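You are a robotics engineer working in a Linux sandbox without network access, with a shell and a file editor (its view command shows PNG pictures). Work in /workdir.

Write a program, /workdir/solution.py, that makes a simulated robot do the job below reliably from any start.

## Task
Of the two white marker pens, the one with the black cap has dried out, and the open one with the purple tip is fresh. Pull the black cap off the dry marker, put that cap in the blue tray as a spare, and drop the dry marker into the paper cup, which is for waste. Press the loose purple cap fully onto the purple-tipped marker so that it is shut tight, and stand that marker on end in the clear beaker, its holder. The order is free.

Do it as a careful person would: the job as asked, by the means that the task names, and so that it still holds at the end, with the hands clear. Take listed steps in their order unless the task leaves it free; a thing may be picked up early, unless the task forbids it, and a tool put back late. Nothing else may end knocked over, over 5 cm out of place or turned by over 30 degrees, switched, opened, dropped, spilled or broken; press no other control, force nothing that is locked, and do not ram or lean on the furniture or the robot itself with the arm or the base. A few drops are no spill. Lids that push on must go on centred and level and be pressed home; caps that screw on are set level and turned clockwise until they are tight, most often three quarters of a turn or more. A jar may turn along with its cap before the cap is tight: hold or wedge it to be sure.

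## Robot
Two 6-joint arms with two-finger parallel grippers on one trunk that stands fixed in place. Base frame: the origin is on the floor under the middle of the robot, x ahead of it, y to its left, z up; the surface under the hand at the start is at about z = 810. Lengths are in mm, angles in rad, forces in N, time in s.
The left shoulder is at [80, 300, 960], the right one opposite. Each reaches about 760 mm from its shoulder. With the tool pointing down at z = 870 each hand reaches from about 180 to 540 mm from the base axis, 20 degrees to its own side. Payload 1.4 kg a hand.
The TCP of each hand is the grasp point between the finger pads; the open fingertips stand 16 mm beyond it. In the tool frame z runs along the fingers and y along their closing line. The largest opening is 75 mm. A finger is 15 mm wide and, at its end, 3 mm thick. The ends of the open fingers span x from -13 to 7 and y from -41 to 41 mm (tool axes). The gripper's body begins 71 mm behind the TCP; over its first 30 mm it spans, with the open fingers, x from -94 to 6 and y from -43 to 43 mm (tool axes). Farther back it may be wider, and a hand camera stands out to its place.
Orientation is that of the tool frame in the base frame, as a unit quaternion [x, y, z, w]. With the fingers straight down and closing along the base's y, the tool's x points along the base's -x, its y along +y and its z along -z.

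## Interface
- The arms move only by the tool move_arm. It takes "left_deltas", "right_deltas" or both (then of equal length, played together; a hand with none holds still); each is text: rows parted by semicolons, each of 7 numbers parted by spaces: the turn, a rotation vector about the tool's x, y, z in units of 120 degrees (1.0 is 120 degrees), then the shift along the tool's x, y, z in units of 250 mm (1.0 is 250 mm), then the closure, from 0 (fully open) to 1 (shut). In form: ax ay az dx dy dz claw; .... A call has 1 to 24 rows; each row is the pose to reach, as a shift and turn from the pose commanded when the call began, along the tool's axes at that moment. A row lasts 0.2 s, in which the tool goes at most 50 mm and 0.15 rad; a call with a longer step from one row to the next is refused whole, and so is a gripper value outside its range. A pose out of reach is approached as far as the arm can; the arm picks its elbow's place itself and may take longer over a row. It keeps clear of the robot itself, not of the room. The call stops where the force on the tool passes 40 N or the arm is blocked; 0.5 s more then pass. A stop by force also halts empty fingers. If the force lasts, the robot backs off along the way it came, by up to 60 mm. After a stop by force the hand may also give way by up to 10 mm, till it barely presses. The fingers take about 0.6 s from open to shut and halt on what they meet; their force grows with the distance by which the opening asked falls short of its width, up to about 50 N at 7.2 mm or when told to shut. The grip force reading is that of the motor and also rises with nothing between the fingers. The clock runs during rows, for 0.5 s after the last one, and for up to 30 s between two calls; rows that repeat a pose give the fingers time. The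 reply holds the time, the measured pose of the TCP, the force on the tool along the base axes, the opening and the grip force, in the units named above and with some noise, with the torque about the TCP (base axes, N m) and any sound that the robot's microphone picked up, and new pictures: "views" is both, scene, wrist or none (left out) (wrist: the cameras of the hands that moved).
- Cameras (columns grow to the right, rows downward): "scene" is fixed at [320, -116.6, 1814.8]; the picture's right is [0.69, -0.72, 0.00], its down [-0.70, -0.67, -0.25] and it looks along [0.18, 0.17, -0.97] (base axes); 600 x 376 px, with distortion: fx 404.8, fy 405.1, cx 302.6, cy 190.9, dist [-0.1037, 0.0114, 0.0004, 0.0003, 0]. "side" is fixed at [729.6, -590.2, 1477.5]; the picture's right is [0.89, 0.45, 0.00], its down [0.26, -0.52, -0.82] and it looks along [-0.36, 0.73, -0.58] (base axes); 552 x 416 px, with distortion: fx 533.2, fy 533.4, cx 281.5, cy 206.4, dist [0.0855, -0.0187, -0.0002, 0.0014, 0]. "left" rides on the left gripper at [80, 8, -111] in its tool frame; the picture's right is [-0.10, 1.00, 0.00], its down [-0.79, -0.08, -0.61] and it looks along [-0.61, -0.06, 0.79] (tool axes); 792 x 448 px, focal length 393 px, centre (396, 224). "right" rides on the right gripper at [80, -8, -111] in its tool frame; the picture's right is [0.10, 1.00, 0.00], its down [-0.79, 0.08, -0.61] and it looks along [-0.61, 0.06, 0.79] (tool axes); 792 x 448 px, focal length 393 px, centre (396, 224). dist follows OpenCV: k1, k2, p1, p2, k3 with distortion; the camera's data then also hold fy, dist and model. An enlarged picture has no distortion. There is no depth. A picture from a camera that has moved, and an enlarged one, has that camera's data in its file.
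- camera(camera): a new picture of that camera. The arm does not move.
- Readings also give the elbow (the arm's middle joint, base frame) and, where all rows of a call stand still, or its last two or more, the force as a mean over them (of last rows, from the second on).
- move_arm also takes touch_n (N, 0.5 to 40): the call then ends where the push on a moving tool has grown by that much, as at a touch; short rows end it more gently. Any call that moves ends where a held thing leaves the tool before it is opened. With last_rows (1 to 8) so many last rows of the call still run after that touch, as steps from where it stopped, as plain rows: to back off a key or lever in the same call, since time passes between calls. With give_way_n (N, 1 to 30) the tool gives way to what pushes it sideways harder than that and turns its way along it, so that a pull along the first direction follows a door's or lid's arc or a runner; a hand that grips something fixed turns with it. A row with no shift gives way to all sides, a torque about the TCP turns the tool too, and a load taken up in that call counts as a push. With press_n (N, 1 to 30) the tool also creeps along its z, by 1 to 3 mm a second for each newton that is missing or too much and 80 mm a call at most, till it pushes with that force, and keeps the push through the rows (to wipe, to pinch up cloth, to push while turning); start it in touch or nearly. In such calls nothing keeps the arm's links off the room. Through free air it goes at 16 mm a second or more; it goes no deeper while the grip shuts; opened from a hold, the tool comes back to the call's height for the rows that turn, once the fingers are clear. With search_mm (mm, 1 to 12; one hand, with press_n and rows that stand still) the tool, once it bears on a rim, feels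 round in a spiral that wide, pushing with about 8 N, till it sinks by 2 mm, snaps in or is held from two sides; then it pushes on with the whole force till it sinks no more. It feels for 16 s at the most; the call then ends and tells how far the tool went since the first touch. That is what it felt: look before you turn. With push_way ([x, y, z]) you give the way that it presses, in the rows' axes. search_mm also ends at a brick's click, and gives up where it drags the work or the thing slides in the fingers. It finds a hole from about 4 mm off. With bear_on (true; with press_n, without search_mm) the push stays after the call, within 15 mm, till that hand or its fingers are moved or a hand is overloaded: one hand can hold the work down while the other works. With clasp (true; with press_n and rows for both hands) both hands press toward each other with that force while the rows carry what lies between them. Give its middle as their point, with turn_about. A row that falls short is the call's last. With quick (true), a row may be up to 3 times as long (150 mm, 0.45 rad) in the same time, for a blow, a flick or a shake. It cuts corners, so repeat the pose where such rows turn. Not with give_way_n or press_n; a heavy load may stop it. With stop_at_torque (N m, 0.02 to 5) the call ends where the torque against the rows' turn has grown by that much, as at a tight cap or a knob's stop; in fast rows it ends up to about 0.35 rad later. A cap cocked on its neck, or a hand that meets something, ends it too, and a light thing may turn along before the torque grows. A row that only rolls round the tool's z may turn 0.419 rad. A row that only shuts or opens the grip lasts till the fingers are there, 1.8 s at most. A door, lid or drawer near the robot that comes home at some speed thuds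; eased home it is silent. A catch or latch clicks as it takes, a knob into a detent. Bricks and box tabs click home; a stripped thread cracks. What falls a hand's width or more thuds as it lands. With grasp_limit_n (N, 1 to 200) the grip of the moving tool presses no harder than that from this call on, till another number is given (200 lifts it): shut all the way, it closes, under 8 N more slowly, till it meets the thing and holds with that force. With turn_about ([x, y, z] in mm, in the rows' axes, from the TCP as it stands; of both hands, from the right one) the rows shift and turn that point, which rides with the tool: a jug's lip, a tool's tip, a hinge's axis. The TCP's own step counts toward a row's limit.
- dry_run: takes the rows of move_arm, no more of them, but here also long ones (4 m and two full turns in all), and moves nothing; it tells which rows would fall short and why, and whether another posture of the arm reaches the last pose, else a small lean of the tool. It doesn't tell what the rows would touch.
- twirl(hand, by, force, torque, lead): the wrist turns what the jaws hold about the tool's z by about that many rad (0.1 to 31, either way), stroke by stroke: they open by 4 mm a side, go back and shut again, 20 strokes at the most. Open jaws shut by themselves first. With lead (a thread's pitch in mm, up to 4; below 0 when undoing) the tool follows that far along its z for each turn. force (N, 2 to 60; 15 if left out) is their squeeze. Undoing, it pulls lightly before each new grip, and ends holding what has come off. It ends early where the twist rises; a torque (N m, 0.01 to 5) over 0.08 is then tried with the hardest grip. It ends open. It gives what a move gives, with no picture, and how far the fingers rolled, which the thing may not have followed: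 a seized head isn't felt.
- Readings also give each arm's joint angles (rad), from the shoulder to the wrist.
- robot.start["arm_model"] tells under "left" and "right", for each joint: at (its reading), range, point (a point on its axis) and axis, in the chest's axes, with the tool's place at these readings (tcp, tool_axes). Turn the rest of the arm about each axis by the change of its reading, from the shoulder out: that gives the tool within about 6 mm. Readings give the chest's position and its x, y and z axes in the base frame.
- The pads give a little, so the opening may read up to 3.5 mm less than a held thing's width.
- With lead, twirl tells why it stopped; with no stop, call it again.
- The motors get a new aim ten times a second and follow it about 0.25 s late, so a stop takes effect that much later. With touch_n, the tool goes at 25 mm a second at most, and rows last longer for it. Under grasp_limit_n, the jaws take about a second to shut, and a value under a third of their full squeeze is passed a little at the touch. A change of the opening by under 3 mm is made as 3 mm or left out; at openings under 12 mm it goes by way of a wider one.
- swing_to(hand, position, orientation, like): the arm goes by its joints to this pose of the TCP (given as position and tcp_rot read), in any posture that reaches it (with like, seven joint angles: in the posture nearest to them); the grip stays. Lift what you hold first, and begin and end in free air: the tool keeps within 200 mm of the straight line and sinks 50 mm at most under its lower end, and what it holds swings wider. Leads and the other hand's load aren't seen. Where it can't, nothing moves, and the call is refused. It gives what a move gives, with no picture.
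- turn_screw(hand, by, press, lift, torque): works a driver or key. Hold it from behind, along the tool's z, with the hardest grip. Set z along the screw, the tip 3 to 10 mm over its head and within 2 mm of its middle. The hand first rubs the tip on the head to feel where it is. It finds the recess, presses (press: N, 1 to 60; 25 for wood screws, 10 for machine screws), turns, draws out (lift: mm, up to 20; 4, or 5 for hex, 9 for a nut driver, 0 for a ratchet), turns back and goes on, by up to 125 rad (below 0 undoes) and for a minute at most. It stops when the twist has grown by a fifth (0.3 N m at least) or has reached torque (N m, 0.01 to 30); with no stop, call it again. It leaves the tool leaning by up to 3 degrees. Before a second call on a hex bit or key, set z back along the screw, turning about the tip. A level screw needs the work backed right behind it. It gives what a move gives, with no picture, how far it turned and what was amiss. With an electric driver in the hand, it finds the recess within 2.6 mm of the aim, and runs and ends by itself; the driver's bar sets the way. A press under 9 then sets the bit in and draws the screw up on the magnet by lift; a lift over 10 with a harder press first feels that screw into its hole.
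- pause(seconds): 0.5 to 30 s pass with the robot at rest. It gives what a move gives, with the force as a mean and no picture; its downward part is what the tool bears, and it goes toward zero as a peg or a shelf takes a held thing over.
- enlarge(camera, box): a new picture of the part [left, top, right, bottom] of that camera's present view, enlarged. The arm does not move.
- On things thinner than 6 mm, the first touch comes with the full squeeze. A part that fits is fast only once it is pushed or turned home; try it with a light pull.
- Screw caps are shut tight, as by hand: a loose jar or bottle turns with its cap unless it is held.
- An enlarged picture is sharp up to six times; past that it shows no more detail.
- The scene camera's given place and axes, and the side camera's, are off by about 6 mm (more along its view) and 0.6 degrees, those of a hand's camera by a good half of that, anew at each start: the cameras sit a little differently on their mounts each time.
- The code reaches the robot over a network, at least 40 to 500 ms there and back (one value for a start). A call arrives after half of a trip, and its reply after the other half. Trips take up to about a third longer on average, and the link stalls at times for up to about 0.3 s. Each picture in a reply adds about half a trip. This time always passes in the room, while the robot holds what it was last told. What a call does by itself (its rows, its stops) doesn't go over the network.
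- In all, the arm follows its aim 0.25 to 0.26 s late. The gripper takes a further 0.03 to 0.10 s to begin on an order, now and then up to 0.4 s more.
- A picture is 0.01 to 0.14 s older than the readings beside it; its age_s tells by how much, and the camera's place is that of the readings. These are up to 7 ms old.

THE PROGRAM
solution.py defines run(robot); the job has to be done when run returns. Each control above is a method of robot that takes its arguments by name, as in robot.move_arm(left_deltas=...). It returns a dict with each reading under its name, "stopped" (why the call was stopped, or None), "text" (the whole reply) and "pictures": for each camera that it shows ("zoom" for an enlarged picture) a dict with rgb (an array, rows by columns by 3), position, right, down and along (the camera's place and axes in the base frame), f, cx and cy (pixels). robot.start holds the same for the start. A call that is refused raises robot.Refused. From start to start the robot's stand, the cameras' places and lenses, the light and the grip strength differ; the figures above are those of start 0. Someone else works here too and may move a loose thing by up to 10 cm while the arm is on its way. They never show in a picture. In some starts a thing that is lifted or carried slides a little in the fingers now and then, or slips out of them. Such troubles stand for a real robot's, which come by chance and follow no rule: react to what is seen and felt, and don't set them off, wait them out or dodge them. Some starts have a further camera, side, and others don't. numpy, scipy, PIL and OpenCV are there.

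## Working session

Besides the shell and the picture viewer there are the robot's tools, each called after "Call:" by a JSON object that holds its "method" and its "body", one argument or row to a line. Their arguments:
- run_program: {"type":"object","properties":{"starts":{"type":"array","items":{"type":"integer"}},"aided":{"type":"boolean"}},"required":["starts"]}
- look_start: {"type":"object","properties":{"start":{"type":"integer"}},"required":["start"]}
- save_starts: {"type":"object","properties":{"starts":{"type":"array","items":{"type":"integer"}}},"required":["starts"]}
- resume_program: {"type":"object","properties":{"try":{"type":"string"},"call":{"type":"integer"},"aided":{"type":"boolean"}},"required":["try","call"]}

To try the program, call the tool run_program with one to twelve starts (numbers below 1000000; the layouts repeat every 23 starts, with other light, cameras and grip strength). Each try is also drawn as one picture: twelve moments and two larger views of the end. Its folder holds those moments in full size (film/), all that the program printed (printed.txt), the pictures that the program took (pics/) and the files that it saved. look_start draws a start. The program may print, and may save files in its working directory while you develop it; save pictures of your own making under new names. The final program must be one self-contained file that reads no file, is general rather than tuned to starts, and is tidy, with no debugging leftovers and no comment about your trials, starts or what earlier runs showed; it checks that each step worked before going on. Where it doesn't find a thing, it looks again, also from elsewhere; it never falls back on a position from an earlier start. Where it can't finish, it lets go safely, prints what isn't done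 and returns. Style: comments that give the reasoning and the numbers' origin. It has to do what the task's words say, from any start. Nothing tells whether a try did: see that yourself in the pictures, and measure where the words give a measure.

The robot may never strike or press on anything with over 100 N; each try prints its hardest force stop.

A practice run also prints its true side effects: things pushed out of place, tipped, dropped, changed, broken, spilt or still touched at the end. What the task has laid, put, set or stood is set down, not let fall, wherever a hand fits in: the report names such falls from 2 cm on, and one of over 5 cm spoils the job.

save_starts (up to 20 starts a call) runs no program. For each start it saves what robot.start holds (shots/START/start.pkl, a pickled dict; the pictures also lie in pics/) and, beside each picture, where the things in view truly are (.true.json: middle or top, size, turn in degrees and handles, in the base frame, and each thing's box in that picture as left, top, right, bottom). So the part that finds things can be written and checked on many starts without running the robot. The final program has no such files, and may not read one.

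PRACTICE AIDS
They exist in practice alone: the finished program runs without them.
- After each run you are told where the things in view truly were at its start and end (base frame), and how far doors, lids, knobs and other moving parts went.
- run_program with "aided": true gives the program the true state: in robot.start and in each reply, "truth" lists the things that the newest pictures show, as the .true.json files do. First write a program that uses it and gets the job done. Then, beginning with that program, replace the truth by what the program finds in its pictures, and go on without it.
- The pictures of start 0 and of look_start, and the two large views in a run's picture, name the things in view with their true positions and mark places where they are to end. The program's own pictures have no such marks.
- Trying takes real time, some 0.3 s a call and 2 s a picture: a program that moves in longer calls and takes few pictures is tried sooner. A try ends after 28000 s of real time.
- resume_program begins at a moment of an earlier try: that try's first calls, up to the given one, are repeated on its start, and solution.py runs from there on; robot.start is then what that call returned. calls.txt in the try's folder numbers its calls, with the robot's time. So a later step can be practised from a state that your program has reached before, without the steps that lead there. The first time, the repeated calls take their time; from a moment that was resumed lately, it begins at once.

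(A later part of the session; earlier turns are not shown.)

View /workdir/v/m.png

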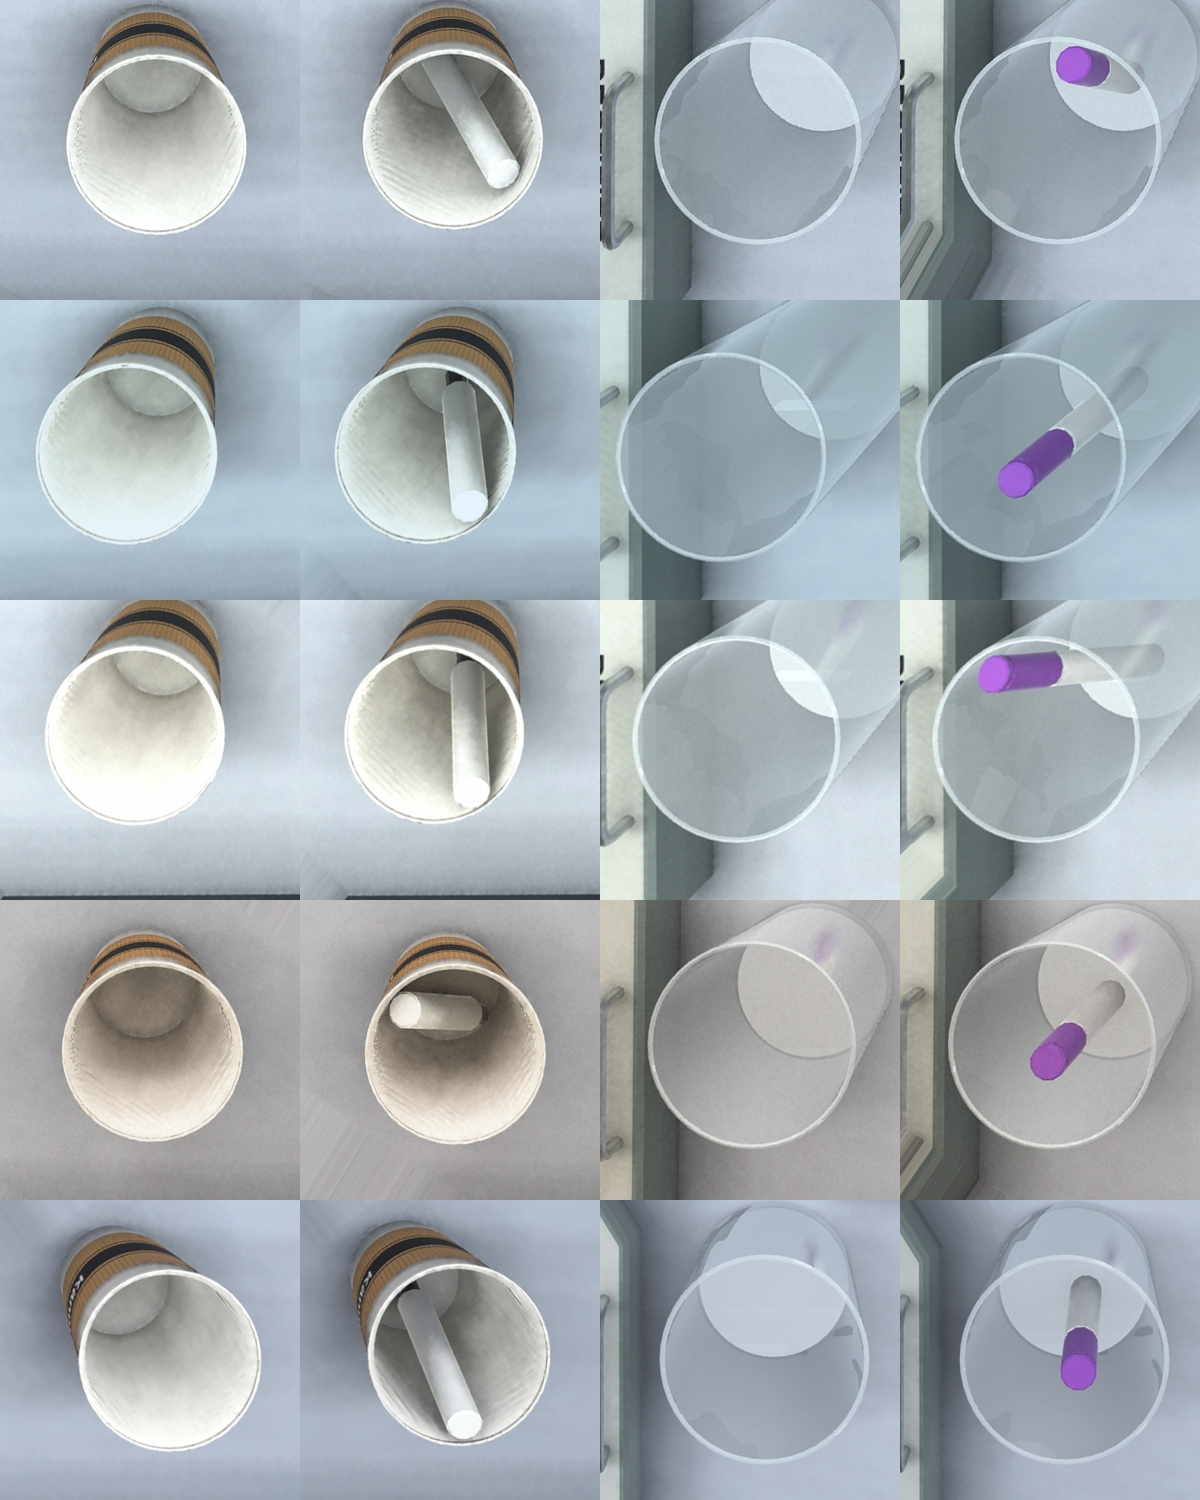

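```bash
cd /workdir && wc -l src/* && cat src/a_head.py src/b_vision.py
```

```text
   133 src/a_head.py
   276 src/b_vision.py
   139 src/c_survey.py
   141 src/d_world.py
   194 src/e_arm.py
   187 src/f_body.py
   142 src/fz_calibrate.py
   134 src/g_plan.py
   226 src/h_couple.py
   123 src/i_lookout.py
   508 src/j_job.py
  2203 total
"""Uncap and bin the dry marker, keep its cap, cap the fresh marker and stand it in the beaker.

Lengths are in mm, angles in rad, forces in N; places are in the base frame unless noted.
"""
import contextlib
import copy
import functools
import itertools
import math
from collections import namedtuple

import cv2
import numpy as np
from scipy import ndimage
from scipy.spatial.distance import cdist
from scipy.spatial.transform import Rotation

DESK = 810.0                      # height of the desk top, from the robot's description
UP = np.array([0.0, 0.0, 1.0])
deg = math.radians

# Sizes of the things, measured in enlarged pictures.
RADIUS = 9.0                      # barrel and cap
BARREL = 90.5                     # white part, from the butt to the shoulder
NECK, NECK_RADIUS = 16.5, 6.5     # coloured part that the cap slides over
NIB = 27.5                        # shoulder to the point of the felt tip
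CAP = 43.0
VESSELS = {'cup': (112.0, 44.0, 31.0), 'beaker': (130.0, 50.0, 50.0)}     # height, radius of rim and of foot
TRAY_HEIGHT = 70.0
FLOORS = {'cup': 8.0, 'beaker': 4.0, 'tray': 3.0}                         # inner floor over the desk
HOMES = {'purple marker': 'beaker', 'black cap': 'tray', 'black marker': 'cup'}


class Setback(Exception):
    """A step did not work out; the caller tidies up, looks again and goes on from what it sees."""


class Halted(Setback):
    """A move ended before its goal: by force, or at the end of the arm's reach."""


# ---------------------------------------------------------------- geometry

def unit(v):
    v = np.asarray(v, float)
    return v / max(np.linalg.norm(v), 1e-9)


def flat(v):
    return unit([v[0], v[1], 0.0])


def heading(angle):
    return np.array([math.cos(angle), math.sin(angle), 0.0])


def angle_between(u, v):
    return math.acos(np.clip(unit(u) @ unit(v), -1, 1))


def rot(vector):
    return cv2.Rodrigues(np.asarray(vector, float))[0]


def rotvec(R):
    return Rotation.from_matrix(R).as_rotvec()


def frame(z, x):
    """Rotation whose third axis is z and whose first axis is as near to x as can be."""
    z = unit(z)
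    x = unit(np.asarray(x, float) - np.dot(x, z) * z)
    return np.column_stack([x, np.cross(z, x), z])


def pose(R, p):
    T = np.eye(4)
    T[:3, :3], T[:3, 3] = R, p
    return T


def inverse(T):
    return pose(T[:3, :3].T, -T[:3, :3].T @ T[:3, 3])


def apply(T, points):
    return np.asarray(points, float) @ T[:3, :3].T + T[:3, 3]


def shifted(T, shift):
    return pose(T[:3, :3], T[:3, 3] + shift)


def apart(A, B):
    """Distance and angle between two poses."""
    return np.linalg.norm(A[:3, 3] - B[:3, 3]), np.linalg.norm(rotvec(A[:3, :3].T @ B[:3, :3]))


def between(A, B, t):
    turn = rotvec(A[:3, :3].T @ B[:3, :3])
    return pose(A[:3, :3] @ rot(turn * t), A[:3, 3] + (B[:3, 3] - A[:3, 3]) * t)


def leaning(camera_side, lean):
    """Hand orientation: fingers down and tilted by lean away from the side that the camera is on."""
    h, c, s = flat(camera_side), math.cos(lean), math.sin(lean)
    return frame(-UP * c - h * s, h * c - UP * s)


class Rod(namedtuple('Rod', 'point axis')):
    """Pose of a marker (point: its shoulder, axis: towards the tip) or of a cap (point: its
    mouth, axis: towards the shut end). A cap that is home has the same Rod as its marker."""

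    def at(self, s):
        return self.point + np.multiply.outer(s, self.axis)

    def moved(self, T):
        return Rod(apply(T, self.point), T[:3, :3] @ self.axis)

    def shifted(self, shift):
        return Rod(self.point + shift, self.axis)

    def reversed(self, s):
        """The same line from its other end, which lies s along the axis."""
        return Rod(self.at(s), -self.axis)


def hand_for(held, goal, closing):
    """Hand pose that brings a held Rod (tool frame) to goal, the fingers closing along closing."""
    R = frame(goal.axis, closing) @ frame(held.axis, [0, 1, 0]).T
    return pose(R, goal.point - R @ held.point)


# ---------------------------------------------------------------- pictures

def project(pic, points):
    d = np.asarray(points, float) - pic['position']
    depth = np.maximum(d @ pic['along'], 1.0)
    x, y = d @ pic['right'] / depth, d @ pic['down'] / depth
    if pic.get('dist') is not None:
        k1, k2, p1, p2, k3 = pic['dist']
        r2 = np.minimum(x * x + y * y, 2.0)       # the lens model folds back far outside the picture
        k = 1 + r2 * (k1 + r2 * (k2 + r2 * k3))
        x, y = (x * k + 2 * p1 * x * y + p2 * (r2 + 2 * x * x),
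                y * k + p1 * (r2 + 2 * y * y) + 2 * p2 * x * y)
    return np.stack([pic['cx'] + pic['f'] * x, pic['cy'] + pic.get('fy', pic['f']) * y], -1)


def camera_pose(pic):
    return pose(np.column_stack([pic['right'], pic['down'], pic['along']]), pic['position'])


def mounted(pic, C):
    """A picture, or a camera's data, with the camera at the pose C."""
    return {**pic, 'right': C[:3, 0], 'down': C[:3, 1], 'along': C[:3, 2], 'position': C[:3, 3]}


def in_picture(pic, points, border=2):
    u = project(pic, points)
    h, w = pic['rgb'].shape[:2]
    return (u[..., 0] > border) & (u[..., 0] < w - 1 - border) & (u[..., 1] > border) & (u[..., 1] < h - 1 - border)


def sample(image, u):
    """Values of an image at an array of pixel places, interpolated."""
    u = np.asarray(u, np.float32)
    if u.ndim == 2:
        return sample(image, u[None])[0]
    return cv2.remap(image, u[..., 0], u[..., 1], cv2.INTER_LINEAR, borderMode=cv2.BORDER_REPLICATE)


def colour_maps(rgb):
    """How white, black and purple each pixel is, whatever the light.

    White and black are log brightness, so that a step in them is a contrast; purple is the share
    by which green falls short of red and blue (about 0.5 on the cap, 0 on grey, below 0 on the tray).
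    """
    r, g, b = np.moveaxis(rgb.astype(np.float32), -1, 0)
    grey = (r + g + b) / 3
    return {'white': np.log(grey + 30), 'black': -np.log(grey + 30),
            'purple': np.clip((np.minimum(r, b) - g) / (grey + 12), 0, 0.4)}


class View:
    """A picture redrawn as if the camera looked straight at one place, at a fixed scale there."""

    def __init__(self, pic, centre, size, scale=4.0):
        self.pic, self.scale = pic, scale
        self.eye = np.asarray(pic['position'], float)
        distance = np.linalg.norm(centre - self.eye)
        right, down, along = frame(centre - self.eye, pic['right']).T
        half = size * scale / 2
        self.cam = dict(position=self.eye, right=right, down=down, along=along, f=scale * distance, cx=half, cy=half)
        steps = (np.arange(int(2 * half)) - half) / scale
        grid = centre + steps[None, :, None] * right + steps[:, None, None] * down
        surplus = pic['f'] / distance / scale
        rgb = pic['rgb'].astype(np.float32)
        if surplus > 1.3:                         # average rather than skip pixels
            rgb = cv2.GaussianBlur(rgb, (0, 0), 0.4 * surplus)
        self.rgb = sample(rgb, project(pic, grid))
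        self.maps = colour_maps(cv2.GaussianBlur(self.rgb, (0, 0), 1.0))

    def pixels(self, points):
        return project(self.cam, points)

    def shade(self, colour, points):
        return sample(self.maps[colour], self.pixels(points))


# ---------------------------------------------------------------- fitting markers and caps

# A shape is a list of cylinders along the axis. Their ends (-1, 1) stand free or butt on the next part.
Part = namedtuple('Part', 'colour start stop radius free butting')
EDGE = {'white': 0.10, 'black': 0.35, 'purple': 0.12}     # step in a colour map that makes a clear edge


def cap_shape(colour):
    return [Part(colour, 0.0, CAP, RADIUS, (-1, 1), ())]


def marker_shape(colour, capped):
    barrel = Part('white', -BARREL, 0.0, RADIUS, (-1,), (1,))
    if capped:
        return [barrel, Part(colour, 0.0, CAP, RADIUS, (1,), (-1,))]
    return [barrel, Part(colour, 0.0, NECK - 1, NECK_RADIUS, (), (-1,)), Part(colour, NECK + 2, NIB, 1.8, (1,), ())]


class Outline:
    """Points on a shape's outline as one camera sees it, and their outward directions."""

    def __init__(self, shape, rod, eye):
        rows = []
        for part in shape:
            count = int(np.clip((part.stop - part.start) / 2, 3, 18))
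            for s in np.linspace(part.start + 1.5, part.stop - 1.5, count):
                rows += [(s, part.radius, side * np.pi / 2, 0, part.colour) for side in (-1, 1)]
            for end in part.free + part.butting:
                s = part.stop if end > 0 else part.start
                # If the end's face shows, its far rim bounds the thing, otherwise its near rim.
                shows = end * rod.axis @ (eye - rod.at(s)) > 0
                if shows and end in part.butting:     # hidden by the next part
                    continue
                middle = np.pi if shows else 0.0
                spread = np.linspace(-0.9, 0.9, 7) if part.radius > 3 else [0.0]
                rows += [(s, part.radius, middle + turn, end, part.colour) for turn in spread]
        self.s, self.radius, self.turn, self.end, self.colour = (np.array(c) for c in zip(*rows))
        self.eye = eye
        # Seen at a slant, a thin part hides behind a thick one.
        rays = self.points(rod)[:, None] - rod.point + np.outer(np.arange(2, 50, 1.5), unit(eye - rod.point))
        s = rays @ rod.axis
        r = np.linalg.norm(rays - s[..., None] * rod.axis, axis=-1)
        self.keep(~np.any([(s > part.start) & (s < part.stop) & (r < part.radius - 0.7) for part in shape], (0, 2)))

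    def keep(self, mask):
        for name in ('s', 'radius', 'turn', 'end', 'colour'):
            setattr(self, name, getattr(self, name)[mask])

    def points(self, rod, swell=0.0, ds=0.0, dturn=0.0):
        towards = self.eye - rod.point
        towards = towards - (towards @ rod.axis) * rod.axis
        distance = np.linalg.norm(towards)
        near = towards / distance
        radius = self.radius + swell
        grazing = np.sign(self.turn) * np.arccos(np.minimum(radius / distance, 0.9))
        turn = np.where(self.end == 0, grazing, self.turn) + dturn
        across = np.cos(turn)[:, None] * near + np.sin(turn)[:, None] * np.cross(rod.axis, near)
        return rod.at(self.s + ds + self.end * swell) + radius[:, None] * across

    def normals(self, view, rod):
        side = self.end == 0
        u = view.pixels(self.points(rod))
        along = view.pixels(self.points(rod, ds=side * 0.5, dturn=~side * 0.05)) - u
        n = np.stack([along[:, 1], -along[:, 0]], -1) / np.linalg.norm(along, axis=1)[:, None]
        inside = view.pixels(rod.at(self.s - self.end * 3.0))
        return n * np.sign(np.sum(n * (u - inside), 1))[:, None]

    def steps(self, view, u, n):
        """How much the part's colour falls off outwards at pixels u (outline point, any, 2); 1 is a clear edge."""
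        out = np.zeros(u.shape[:2], np.float32)
        for colour in set(self.colour):
            k = self.colour == colour
            half = 0.6 * view.scale * n[k][:, None]
            out[k] = (sample(view.maps[colour], u[k] - half) - sample(view.maps[colour], u[k] + half)) / EDGE[colour]
            if colour == 'white':                 # a barrel's shaded side may be darker than the desk
                out[k] = np.maximum(out[k], np.minimum(-0.5 * out[k], 0.6))
        return np.maximum(out, -0.3)


def hidden_by(points, eye, balls, slack):
    """Which points have one of the balls (centres, radii) within slack of their line of sight."""
    centres, radii = balls
    rays = points - eye
    length = np.linalg.norm(rays, axis=1)
    others = centres - eye
    along = (rays / length[:, None]) @ others.T
    aside2 = np.sum(others ** 2, 1) - along ** 2
    return ((aside2 < (radii + slack) ** 2) & (along > 35) & (along < length[:, None])).any(1)


# How far a guess may be off: reach is the farthest shift, height and tilt are the usual errors
# along and out of the plane across normal (the line of sight if None), yaw is the largest turn in it.
Doubt = namedtuple('Doubt', 'reach normal height tilt yaw')
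Fit = namedtuple('Fit', 'rod quality')
CLEAR = 0.58                      # quality from which a fit is believed; wrong ones seldom pass 0.5


def coarse_match(view, outline, guess, doubt):
    """Try all shifts, depths and turns within the doubt; the outline that meets most edges wins."""
    step = 0.7 if doubt.reach < 12 else 1.0
    grid = np.arange(-doubt.reach, doubt.reach + step / 2, step)
    shifts = np.array([(a, b) for a in grid for b in grid if a * a + b * b <= doubt.reach ** 2])
    across = shifts @ np.array([view.cam['right'], view.cam['down']])
    middle = guess.at(outline.s.mean())
    sight = unit(middle - view.eye)
    distance = np.linalg.norm(middle - view.eye)
    near = doubt.height > 2                       # only then does the apparent size tell the depth
    depths = distance * np.array([-0.08, -0.04, 0, 0.04, 0.08]) if near else [0.0]
    lying = abs(guess.axis @ doubt.normal) < 0.9
    spin = doubt.normal if lying else sight
    yaws = np.linspace(-doubt.yaw, doubt.yaw, 2 * int(doubt.yaw / 0.055 + 0.5) + 1)
    tilts = (-doubt.tilt, 0, doubt.tilt) if near and lying and doubt.tilt > 0.04 else (0,)
    weight = np.where(outline.end == 0, 1.0, 2.0) * np.where(outline.colour == 'white', 1.0, 1.5)
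    best, best_score = guess, -np.inf
    for depth, yaw, tilt in itertools.product(depths, yaws, tilts):
        R = rot(spin * yaw + np.cross(guess.axis, doubt.normal) * tilt)
        tried = Rod(middle + sight * depth + R @ (guess.point - middle), R @ guess.axis)
        u = view.pixels(outline.points(tried))[:, None] + shifts * view.scale
        steps = outline.steps(view, u, outline.normals(view, tried))
        moves = across * (1 + depth / distance) + sight * depth
        score = weight @ np.minimum(steps, 1.5) / weight.sum() - 0.08 * np.sum(shifts ** 2, 1) / doubt.reach ** 2
        if near:
            score -= 0.015 * (moves @ doubt.normal / doubt.height) ** 2
        k = score.argmax()
        if score[k] > best_score:
            best, best_score = tried.shifted(moves[k] - sight * depth), score[k]
    if not near:                                  # back onto the known plane, along the line of sight
        sight = unit(best.at(outline.s.mean()) - view.eye)
        best = best.shifted(sight * ((middle - best.at(outline.s.mean())) @ doubt.normal) / (sight @ doubt.normal))
    return best


def fit_rod(view, shape, guess, doubt, blockers=None):
    """Fit a shape's outline to the edges in a view.

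    Parts of the outline that the blockers (balls on the robot) hide are left out; quality is the
    share of the rest that lies on clear edges, with extra weight on the colour that fits worst.
    """
    outline = Outline(shape, guess, view.eye)
    points = outline.points(guess)
    visible = in_picture(view.pic, points)
    if blockers is not None:
        visible &= ~hidden_by(points, view.eye, blockers, 4.0)
    if visible.sum() < 8:
        return Fit(guess, 0.0)
    outline.keep(visible)
    s_mid = outline.s.mean()
    if doubt.normal is None:
        sight = guess.at(s_mid) - view.eye
        doubt = doubt._replace(normal=unit(sight - (sight @ guess.axis) * guess.axis))
    known = doubt.normal
    rod = coarse_match(view, outline, guess, doubt)
    start, swell = rod, 0.0

    def varied(x):
        e1, e2, _ = frame(rod.axis, UP if abs(rod.axis[2]) < 0.9 else [1, 0, 0]).T
        axis = unit(rod.axis + x[3] * e1 + x[4] * e2)
        return Rod(rod.at(s_mid) + x[:3] - s_mid * axis, axis), swell + x[5]

    for window in (3.0, 2.0, 1.5, 1.0, 1.0):
        u, n = view.pixels(outline.points(rod, swell)), outline.normals(view, rod)
        offsets = np.arange(-window * view.scale, window * view.scale + 0.1, 0.5)
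        steps = outline.steps(view, u[:, None] + offsets[None, :, None] * n[:, None], n)
        peak = (steps * np.exp(-0.5 * (offsets / (window * view.scale)) ** 2)).argmax(1)
        strength = steps[np.arange(len(u)), peak]
        # The middle of the step's crest is steadier than its highest sample.
        crest = np.maximum(steps - 0.6 * strength[:, None], 0) * (np.abs(offsets - offsets[peak][:, None]) <= 0.8 * view.scale)
        edge = u + n * ((crest @ offsets) / (crest.sum(1) + 1e-6))[:, None]

        def misfit(x):
            r, sw = varied(x)
            miss = np.sum((view.pixels(outline.points(r, sw)) - edge) * n, 1) / view.scale
            moved = r.at(s_mid) - guess.at(s_mid)
            leaned = r.axis - guess.axis
            out_of_plane = leaned if abs(guess.axis @ known) > 0.9 else (leaned @ known) * known
            # Flat facets and blur change the apparent radius by some tenths of a mm: swell.
            priors = np.r_[moved @ known / doubt.height, out_of_plane / doubt.tilt, sw / 0.15,
                           (r.at(s_mid) - start.at(s_mid)) / 15, (r.axis - start.axis) / (doubt.yaw + 0.003)]
            return miss, priors

        miss, priors = misfit(np.zeros(6))
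        deltas = [misfit(1e-3 * e) for e in np.eye(6)]
        weight = np.clip(strength, 0, 1) / (1 + (miss / (0.35 * window)) ** 2) / 0.5
        A = np.array([np.r_[(m - miss) * weight, p - priors] for m, p in deltas]).T / 1e-3
        rod, swell = varied(np.linalg.lstsq(A, -np.r_[miss * weight, priors], rcond=None)[0])
    good = (strength > 0.5) & (np.abs(miss) < 0.7)
    shares = [good[outline.colour == colour].mean() for colour in set(outline.colour) if (outline.colour == colour).sum() > 5]
    return Fit(rod, float(good.mean() + min(shares, default=0.0)) / 2)


def right_way_round(view, rod):
    """A cap's Rod, reversed if need be: a dark groove runs round a cap 4.5 mm from its shut end."""
    def groove(rod):
        arc = RADIUS * np.array([heading(a) for a in np.linspace(-0.7, 0.7, 7)]) @ frame(rod.axis, view.eye - rod.point).T
        profile = view.shade('white', rod.at(np.arange(CAP - 8.5, CAP - 0.9, 0.25))[:, None] + arc).mean(1)
        return (np.minimum(profile[:-12], profile[12:]) - profile[6:-6]).max()

    return max(rod, rod.reversed(CAP), key=groove)
```

```bash
cd /workdir && cat src/c_survey.py src/d_world.py
```

```text
# ---------------------------------------------------------------- finding things from above

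class Plan:
    """A picture redrawn as a map of one level plane; rows run along x, columns along y."""

    # All of the desk that the arms can reach.
    LOW, HIGH = (230.0, -620.0), (800.0, 700.0)

    def __init__(self, pic, height, cell=2.0, low=LOW, high=HIGH):
        self.low, self.cell, self.height = np.array(low), cell, height
        x, y = np.meshgrid(np.arange(low[0], high[0], cell), np.arange(low[1], high[1], cell), indexing='ij')
        self.places = np.stack([x, y, np.full_like(x, height)], -1)
        self.rgb = sample(pic['rgb'].astype(np.float32), project(pic, self.places))
        self.seen = in_picture(pic, self.places)
        self.maps = colour_maps(self.rgb)

    def mean_over(self, image, axis, along, across):
        """At each place, the image's mean over a rectangle given in mm along and across an axis."""
        steps = np.arange(-96, 96.1, self.cell)
        x, y = np.meshgrid(steps, steps, indexing='ij')
        a, b = x * axis[0] + y * axis[1], y * axis[0] - x * axis[1]
        kernel = (np.clip(np.minimum(a - along[0], along[1] - a) / self.cell + 0.5, 0, 1)
                  * np.clip(np.minimum(b - across[0], across[1] - b) / self.cell + 0.5, 0, 1))
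        return cv2.filter2D(image, -1, (kernel / kernel.sum()).astype(np.float32))

    def peaks(self, score, least, spacing, count):
        """Indices of the highest scores, at least spacing apart."""
        score = np.where(self.seen, score, -np.inf)
        found = []
        while len(found) < count and score.max() > least:
            k = np.unravel_index(score.argmax(), score.shape)
            found.append(k)
            score[np.linalg.norm(self.places - self.places[k], axis=-1) < spacing] = -np.inf
        return found


def marker_candidates(pic, world):
    """Likely shoulders of lying markers by colour: a bar brighter than both flanks with a coloured end."""
    plan = Plan(pic, DESK + RADIUS)
    plan.seen &= world.covers(plan.places)
    white, purple = plan.maps['white'], plan.maps['purple']
    angles = np.arange(0, 2 * np.pi, deg(7.5))
    scores = {'purple': [], 'black': []}
    for angle in angles:
        axis = heading(angle)
        bar = np.inf
        for half in ((-86, -46), (-44, -4)):
            flanks = [plan.mean_over(white, axis, half, side) for side in ((-19, -12), (12, 19))]
            bar = np.minimum(bar, plan.mean_over(white, axis, half, (-5, 5)) - np.maximum(*flanks))
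        neck = ((2, 15), (-4, 4))
        beside = np.minimum(*[plan.mean_over(white, axis, (2, 15), side) for side in ((-21, -14), (14, 21))])
        tint = plan.mean_over(purple, axis, *neck)
        dark = beside - plan.mean_over(white, axis, *neck) - 3 * tint
        for colour, end in (('purple', tint / 0.25), ('black', dark / 0.9)):
            scores[colour].append(np.sqrt(np.clip(bar / 0.2 + 0.15, 0, 1.5) * np.clip(end, 0, 1.2)))
    found = {}
    for colour, stack in scores.items():
        stack = np.array(stack)
        found[colour] = [Rod(plan.places[k], heading(angles[stack[:, k[0], k[1]].argmax()]))
                         for k in plan.peaks(stack.max(0), 0.3, 25, 6)]
    return found


def spot_candidates(pic, colour, world):
    """Middles of small purple or black patches that could be a loose cap, the likeliest first."""
    plan = Plan(pic, DESK + 15)
    if colour == 'purple':
        strength = plan.maps['purple'] / 0.3
    else:
        # Darker than the surroundings by what is left when dark things up to 36 mm wide are closed over.
        bright = np.log(plan.rgb.max(-1) + 30)
        strength = (cv2.morphologyEx(bright, cv2.MORPH_CLOSE, disc(9)) - bright) / 0.9 - 4 * plan.maps['purple']
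    labels, count = ndimage.label((strength > 0.55) & plan.seen & world.covers(plan.places))
    spots = []
    for k, box in enumerate(ndimage.find_objects(labels), 1):
        mask = labels[box] == k
        places = plan.places[box][mask]
        area = mask.sum() * plan.cell ** 2
        # A cap covers from 250 mm2 (end on) to 800 mm2 (side on), more when it touches a marker's tip.
        if 150 < area < 1500 and np.ptp(places, axis=0).max() < 85:
            spots.append((strength[box][mask].mean() * min(area, 400), places.mean(0)))
    return [place for _, place in sorted(spots, key=lambda spot: -spot[0])]


def disc(radius):
    return cv2.getStructuringElement(cv2.MORPH_ELLIPSE, (2 * radius + 1, 2 * radius + 1))


def ring_score(plan, radius):
    """At each place, the share of a circle round it on which there is an edge that runs along it."""
    smooth = cv2.GaussianBlur(plan.maps['white'], (0, 0), 0.7)
    gx, gy = (cv2.Scharr(smooth, -1, *order) / 32 / plan.cell for order in ((0, 1), (1, 0)))
    weight = 1 / (gx * gx + gy * gy + 0.006 ** 2)          # faint edges count as much as strong ones
    steps = np.arange(-64, 64.1, plan.cell)
    x, y = np.meshgrid(steps, steps, indexing='ij')
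    r = np.hypot(x, y) + 1e-6
    band = np.exp(-0.5 * ((r - radius) / 2.2) ** 2)
    band /= band.sum()
    # Doubled angles make the two flanks of a thin line agree and cancel out texture.
    return (cv2.filter2D((gx * gx - gy * gy) * weight, -1, (band * (x * x - y * y) / r ** 2).astype(np.float32))
            + cv2.filter2D(2 * gx * gy * weight, -1, (band * 2 * x * y / r ** 2).astype(np.float32)))


def vessel_candidates(pic, radius, height):
    plan = Plan(pic, DESK + height)
    return [plan.places[k] for k in plan.peaks(ring_score(plan, radius - 1), 0.2, 30, 5)]


def fit_rim(pic, guess, radius):
    """Middle of the ring nearest to guess, how clear it is, and how much warmer in hue it is inside than outside."""
    plan = Plan(pic, guess[2], 1.0, guess[:2] - 85, guess[:2] + 85)
    score = np.where(np.linalg.norm(plan.places - guess, axis=-1) < 14, ring_score(plan, radius - 1), -1)
    k = np.unravel_index(score.argmax(), score.shape)
    r = np.linalg.norm(plan.places - plan.places[k], axis=-1)
    warmth = np.log((plan.rgb[..., 0] + 10) / (plan.rgb[..., 2] + 10))
    return plan.places[k], score[k], np.median(warmth[r < radius - 8]) - np.median(warmth[(r > radius + 12) & (r < radius + 25)])


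def is_blue(rgb):
    r, g, b = np.moveaxis(rgb, -1, 0)
    return (b - r > 0.45 * b) & (b - g > 0.22 * b) & (b > 25)


def find_tray(pic):
    """The largest strongly blue patch; its footprint is what looks blue at both the rim's and the desk's height."""
    blue = True
    for height in (DESK + 5, DESK + TRAY_HEIGHT):
        plan = Plan(pic, height, 3.0)
        blue = blue & is_blue(plan.rgb) & plan.seen
    labels, _ = ndimage.label(cv2.morphologyEx(blue.astype(np.uint8), cv2.MORPH_OPEN, disc(2)))
    sizes = np.bincount(labels.ravel(), minlength=2)[1:] * plan.cell ** 2
    if sizes.max() < 12000:                       # a quarter of the tray
        return None
    places = plan.places[labels == sizes.argmax() + 1][:, :2].astype(np.float32)
    centre, size, turn = cv2.minAreaRect(places)
    axes = np.array([heading(deg(turn)), heading(deg(turn + 90))])
    return Tray(np.array([*centre, plan.height]), axes, np.array(size) / 2 + 3)


# ---------------------------------------------------------------- what stands on the desk

class Vessel(namedtuple('Vessel', 'centre radius foot')):
    """An upright round container: the middle and radius of its rim, and the radius of its foot."""

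    def distance(self, points, hollow=False):
        over = points[:, 2] - self.centre[2]
        wall = np.interp(points[:, 2], [DESK, self.centre[2]], [self.foot, self.radius])
        aside = np.linalg.norm(points[:, :2] - self.centre[:2], axis=1)
        aside = np.maximum(aside - self.radius - 1, wall - 3 - aside if hollow else 0)
        return np.hypot(np.maximum(aside, 0), np.maximum(over, 0))

    def contains(self, point):
        return bool(np.linalg.norm((point - self.centre)[:2]) < self.radius)

    def marks(self):
        return self.centre + self.radius * np.array([heading(angle) for angle in np.arange(12) * np.pi / 6])

    def shifted(self, shift):
        return self._replace(centre=self.centre + shift)


class Tray(namedtuple('Tray', 'centre axes half')):
    """An open box: the middle of its rim, the directions of its sides (rows) and their half lengths."""

    def distance(self, points, hollow=False):
        beyond = np.abs((points - self.centre) @ self.axes.T) - self.half
        aside = np.linalg.norm(np.maximum(beyond, 0), axis=1)
        if hollow:
            aside = np.maximum(aside, -beyond.max(1) - 6)
        return np.hypot(aside, np.maximum(points[:, 2] - self.centre[2], 0))

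    def contains(self, point):
        return bool((np.abs(self.axes @ (point - self.centre)) < self.half).all())

    def marks(self):
        return self.centre + np.array(list(itertools.product((-1, 0, 1), repeat=2))) * self.half @ self.axes

    def shifted(self, shift):
        return self._replace(centre=self.centre + shift)


class Item(namedtuple('Item', 'rod colour barrel capped')):
    """A marker (barrel is true), with or without its cap, or a loose cap."""

    @property
    def name(self):
        return self.colour + (' marker' if self.barrel else ' cap')

    @property
    def span(self):
        return (-BARREL if self.barrel else 0.0), (CAP if self.capped else NIB)

    @property
    def shape(self):
        return marker_shape(self.colour, self.capped) if self.barrel else cap_shape(self.colour)

    @property
    def centre(self):
        return self.rod.at(sum(self.span) / 2)

    @property
    def standing(self):
        return abs(self.rod.axis[2]) > 0.7

    @property
    def by_cap(self):
        """Of a held thing: whether the fingers are on its cap."""
        return self.capped and self.rod.point @ self.rod.axis < 0

    def balls(self):
        """Centres and radii of balls that fill the thing."""
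        start, stop = self.span[0] + RADIUS, self.span[1] - RADIUS
        centres = self.rod.at(np.linspace(start, stop, int((stop - start) / 9) + 2))
        return centres, np.full(len(centres), RADIUS)

    def distance(self, points, hollow=False):
        s = np.clip((points - self.rod.point) @ self.rod.axis, self.span[0] + 6, self.span[1] - 6)
        return np.linalg.norm(points - self.rod.at(s), axis=1) - RADIUS

    def marks(self):
        return self.balls()[0]

    def lowest(self):
        return self.rod.at(np.array(self.span))[:, 2].min() - RADIUS * math.hypot(*self.rod.axis[:2])

    def placed(self, rod):
        return self._replace(rod=rod)

    def shifted(self, shift):
        return self.placed(self.rod.shifted(shift))


class World:
    """What is known to stand on the desk, by name."""

    def __init__(self):
        self.things = {}
        self.bounds = None                        # least and greatest x and y at which things have been seen

    def extend(self):
        marks = np.vstack([thing.marks()[:, :2] for thing in self.things.values()] + [self.bounds] * (self.bounds is not None))
        self.bounds = np.array([marks.min(0), marks.max(0)])

    def covers(self, points):
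        """Which points lie about where the job's things are, and so on the desk rather than on other gear."""
        if self.bounds is None:
            return np.ones(points.shape[:-1], bool)
        return ((points[..., :2] > self.bounds[0] - [160, 80]) & (points[..., :2] < self.bounds[1] + [60, 80])).all(-1)

    def surroundings(self, points):
        """Distances to what is not part of the job.

        The beam that carries the arms reaches about 150 mm ahead and up to z = 900. The desk is only
        known to be free where the job's things are: behind them rises the console, and to either side
        stands other gear, up to 110 mm high.
        """
        x, y, z = points.T
        gaps = [np.hypot(np.maximum(x - 150, 0), np.maximum(z - 900, 0))]
        if self.bounds is not None:
            (front, right), (back, left) = self.bounds
            beyond = np.maximum([front + 15 - x, np.minimum(y - right, left - y) + 15, z - DESK - 110], 0)
            gaps += [back + 45 - x, np.linalg.norm(beyond, axis=0)]
        return gaps

    def clearance(self, balls, skip=(), hollow=None, desk=True):
        centres, radii = balls
        gaps = self.surroundings(centres) + [centres[:, 2] - DESK] * desk
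        gaps += [thing.distance(centres, name == hollow) for name, thing in self.things.items() if name not in skip]
        return float((np.min(gaps, 0) - radii).min())


def joined(*sets):
    return np.vstack([centres for centres, _ in sets]), np.concatenate([radii for _, radii in sets])


def separation(one, other):
    """Least distance between two sets of balls."""
    return float((cdist(one[0], other[0]) - one[1][:, None] - other[1]).min())
```

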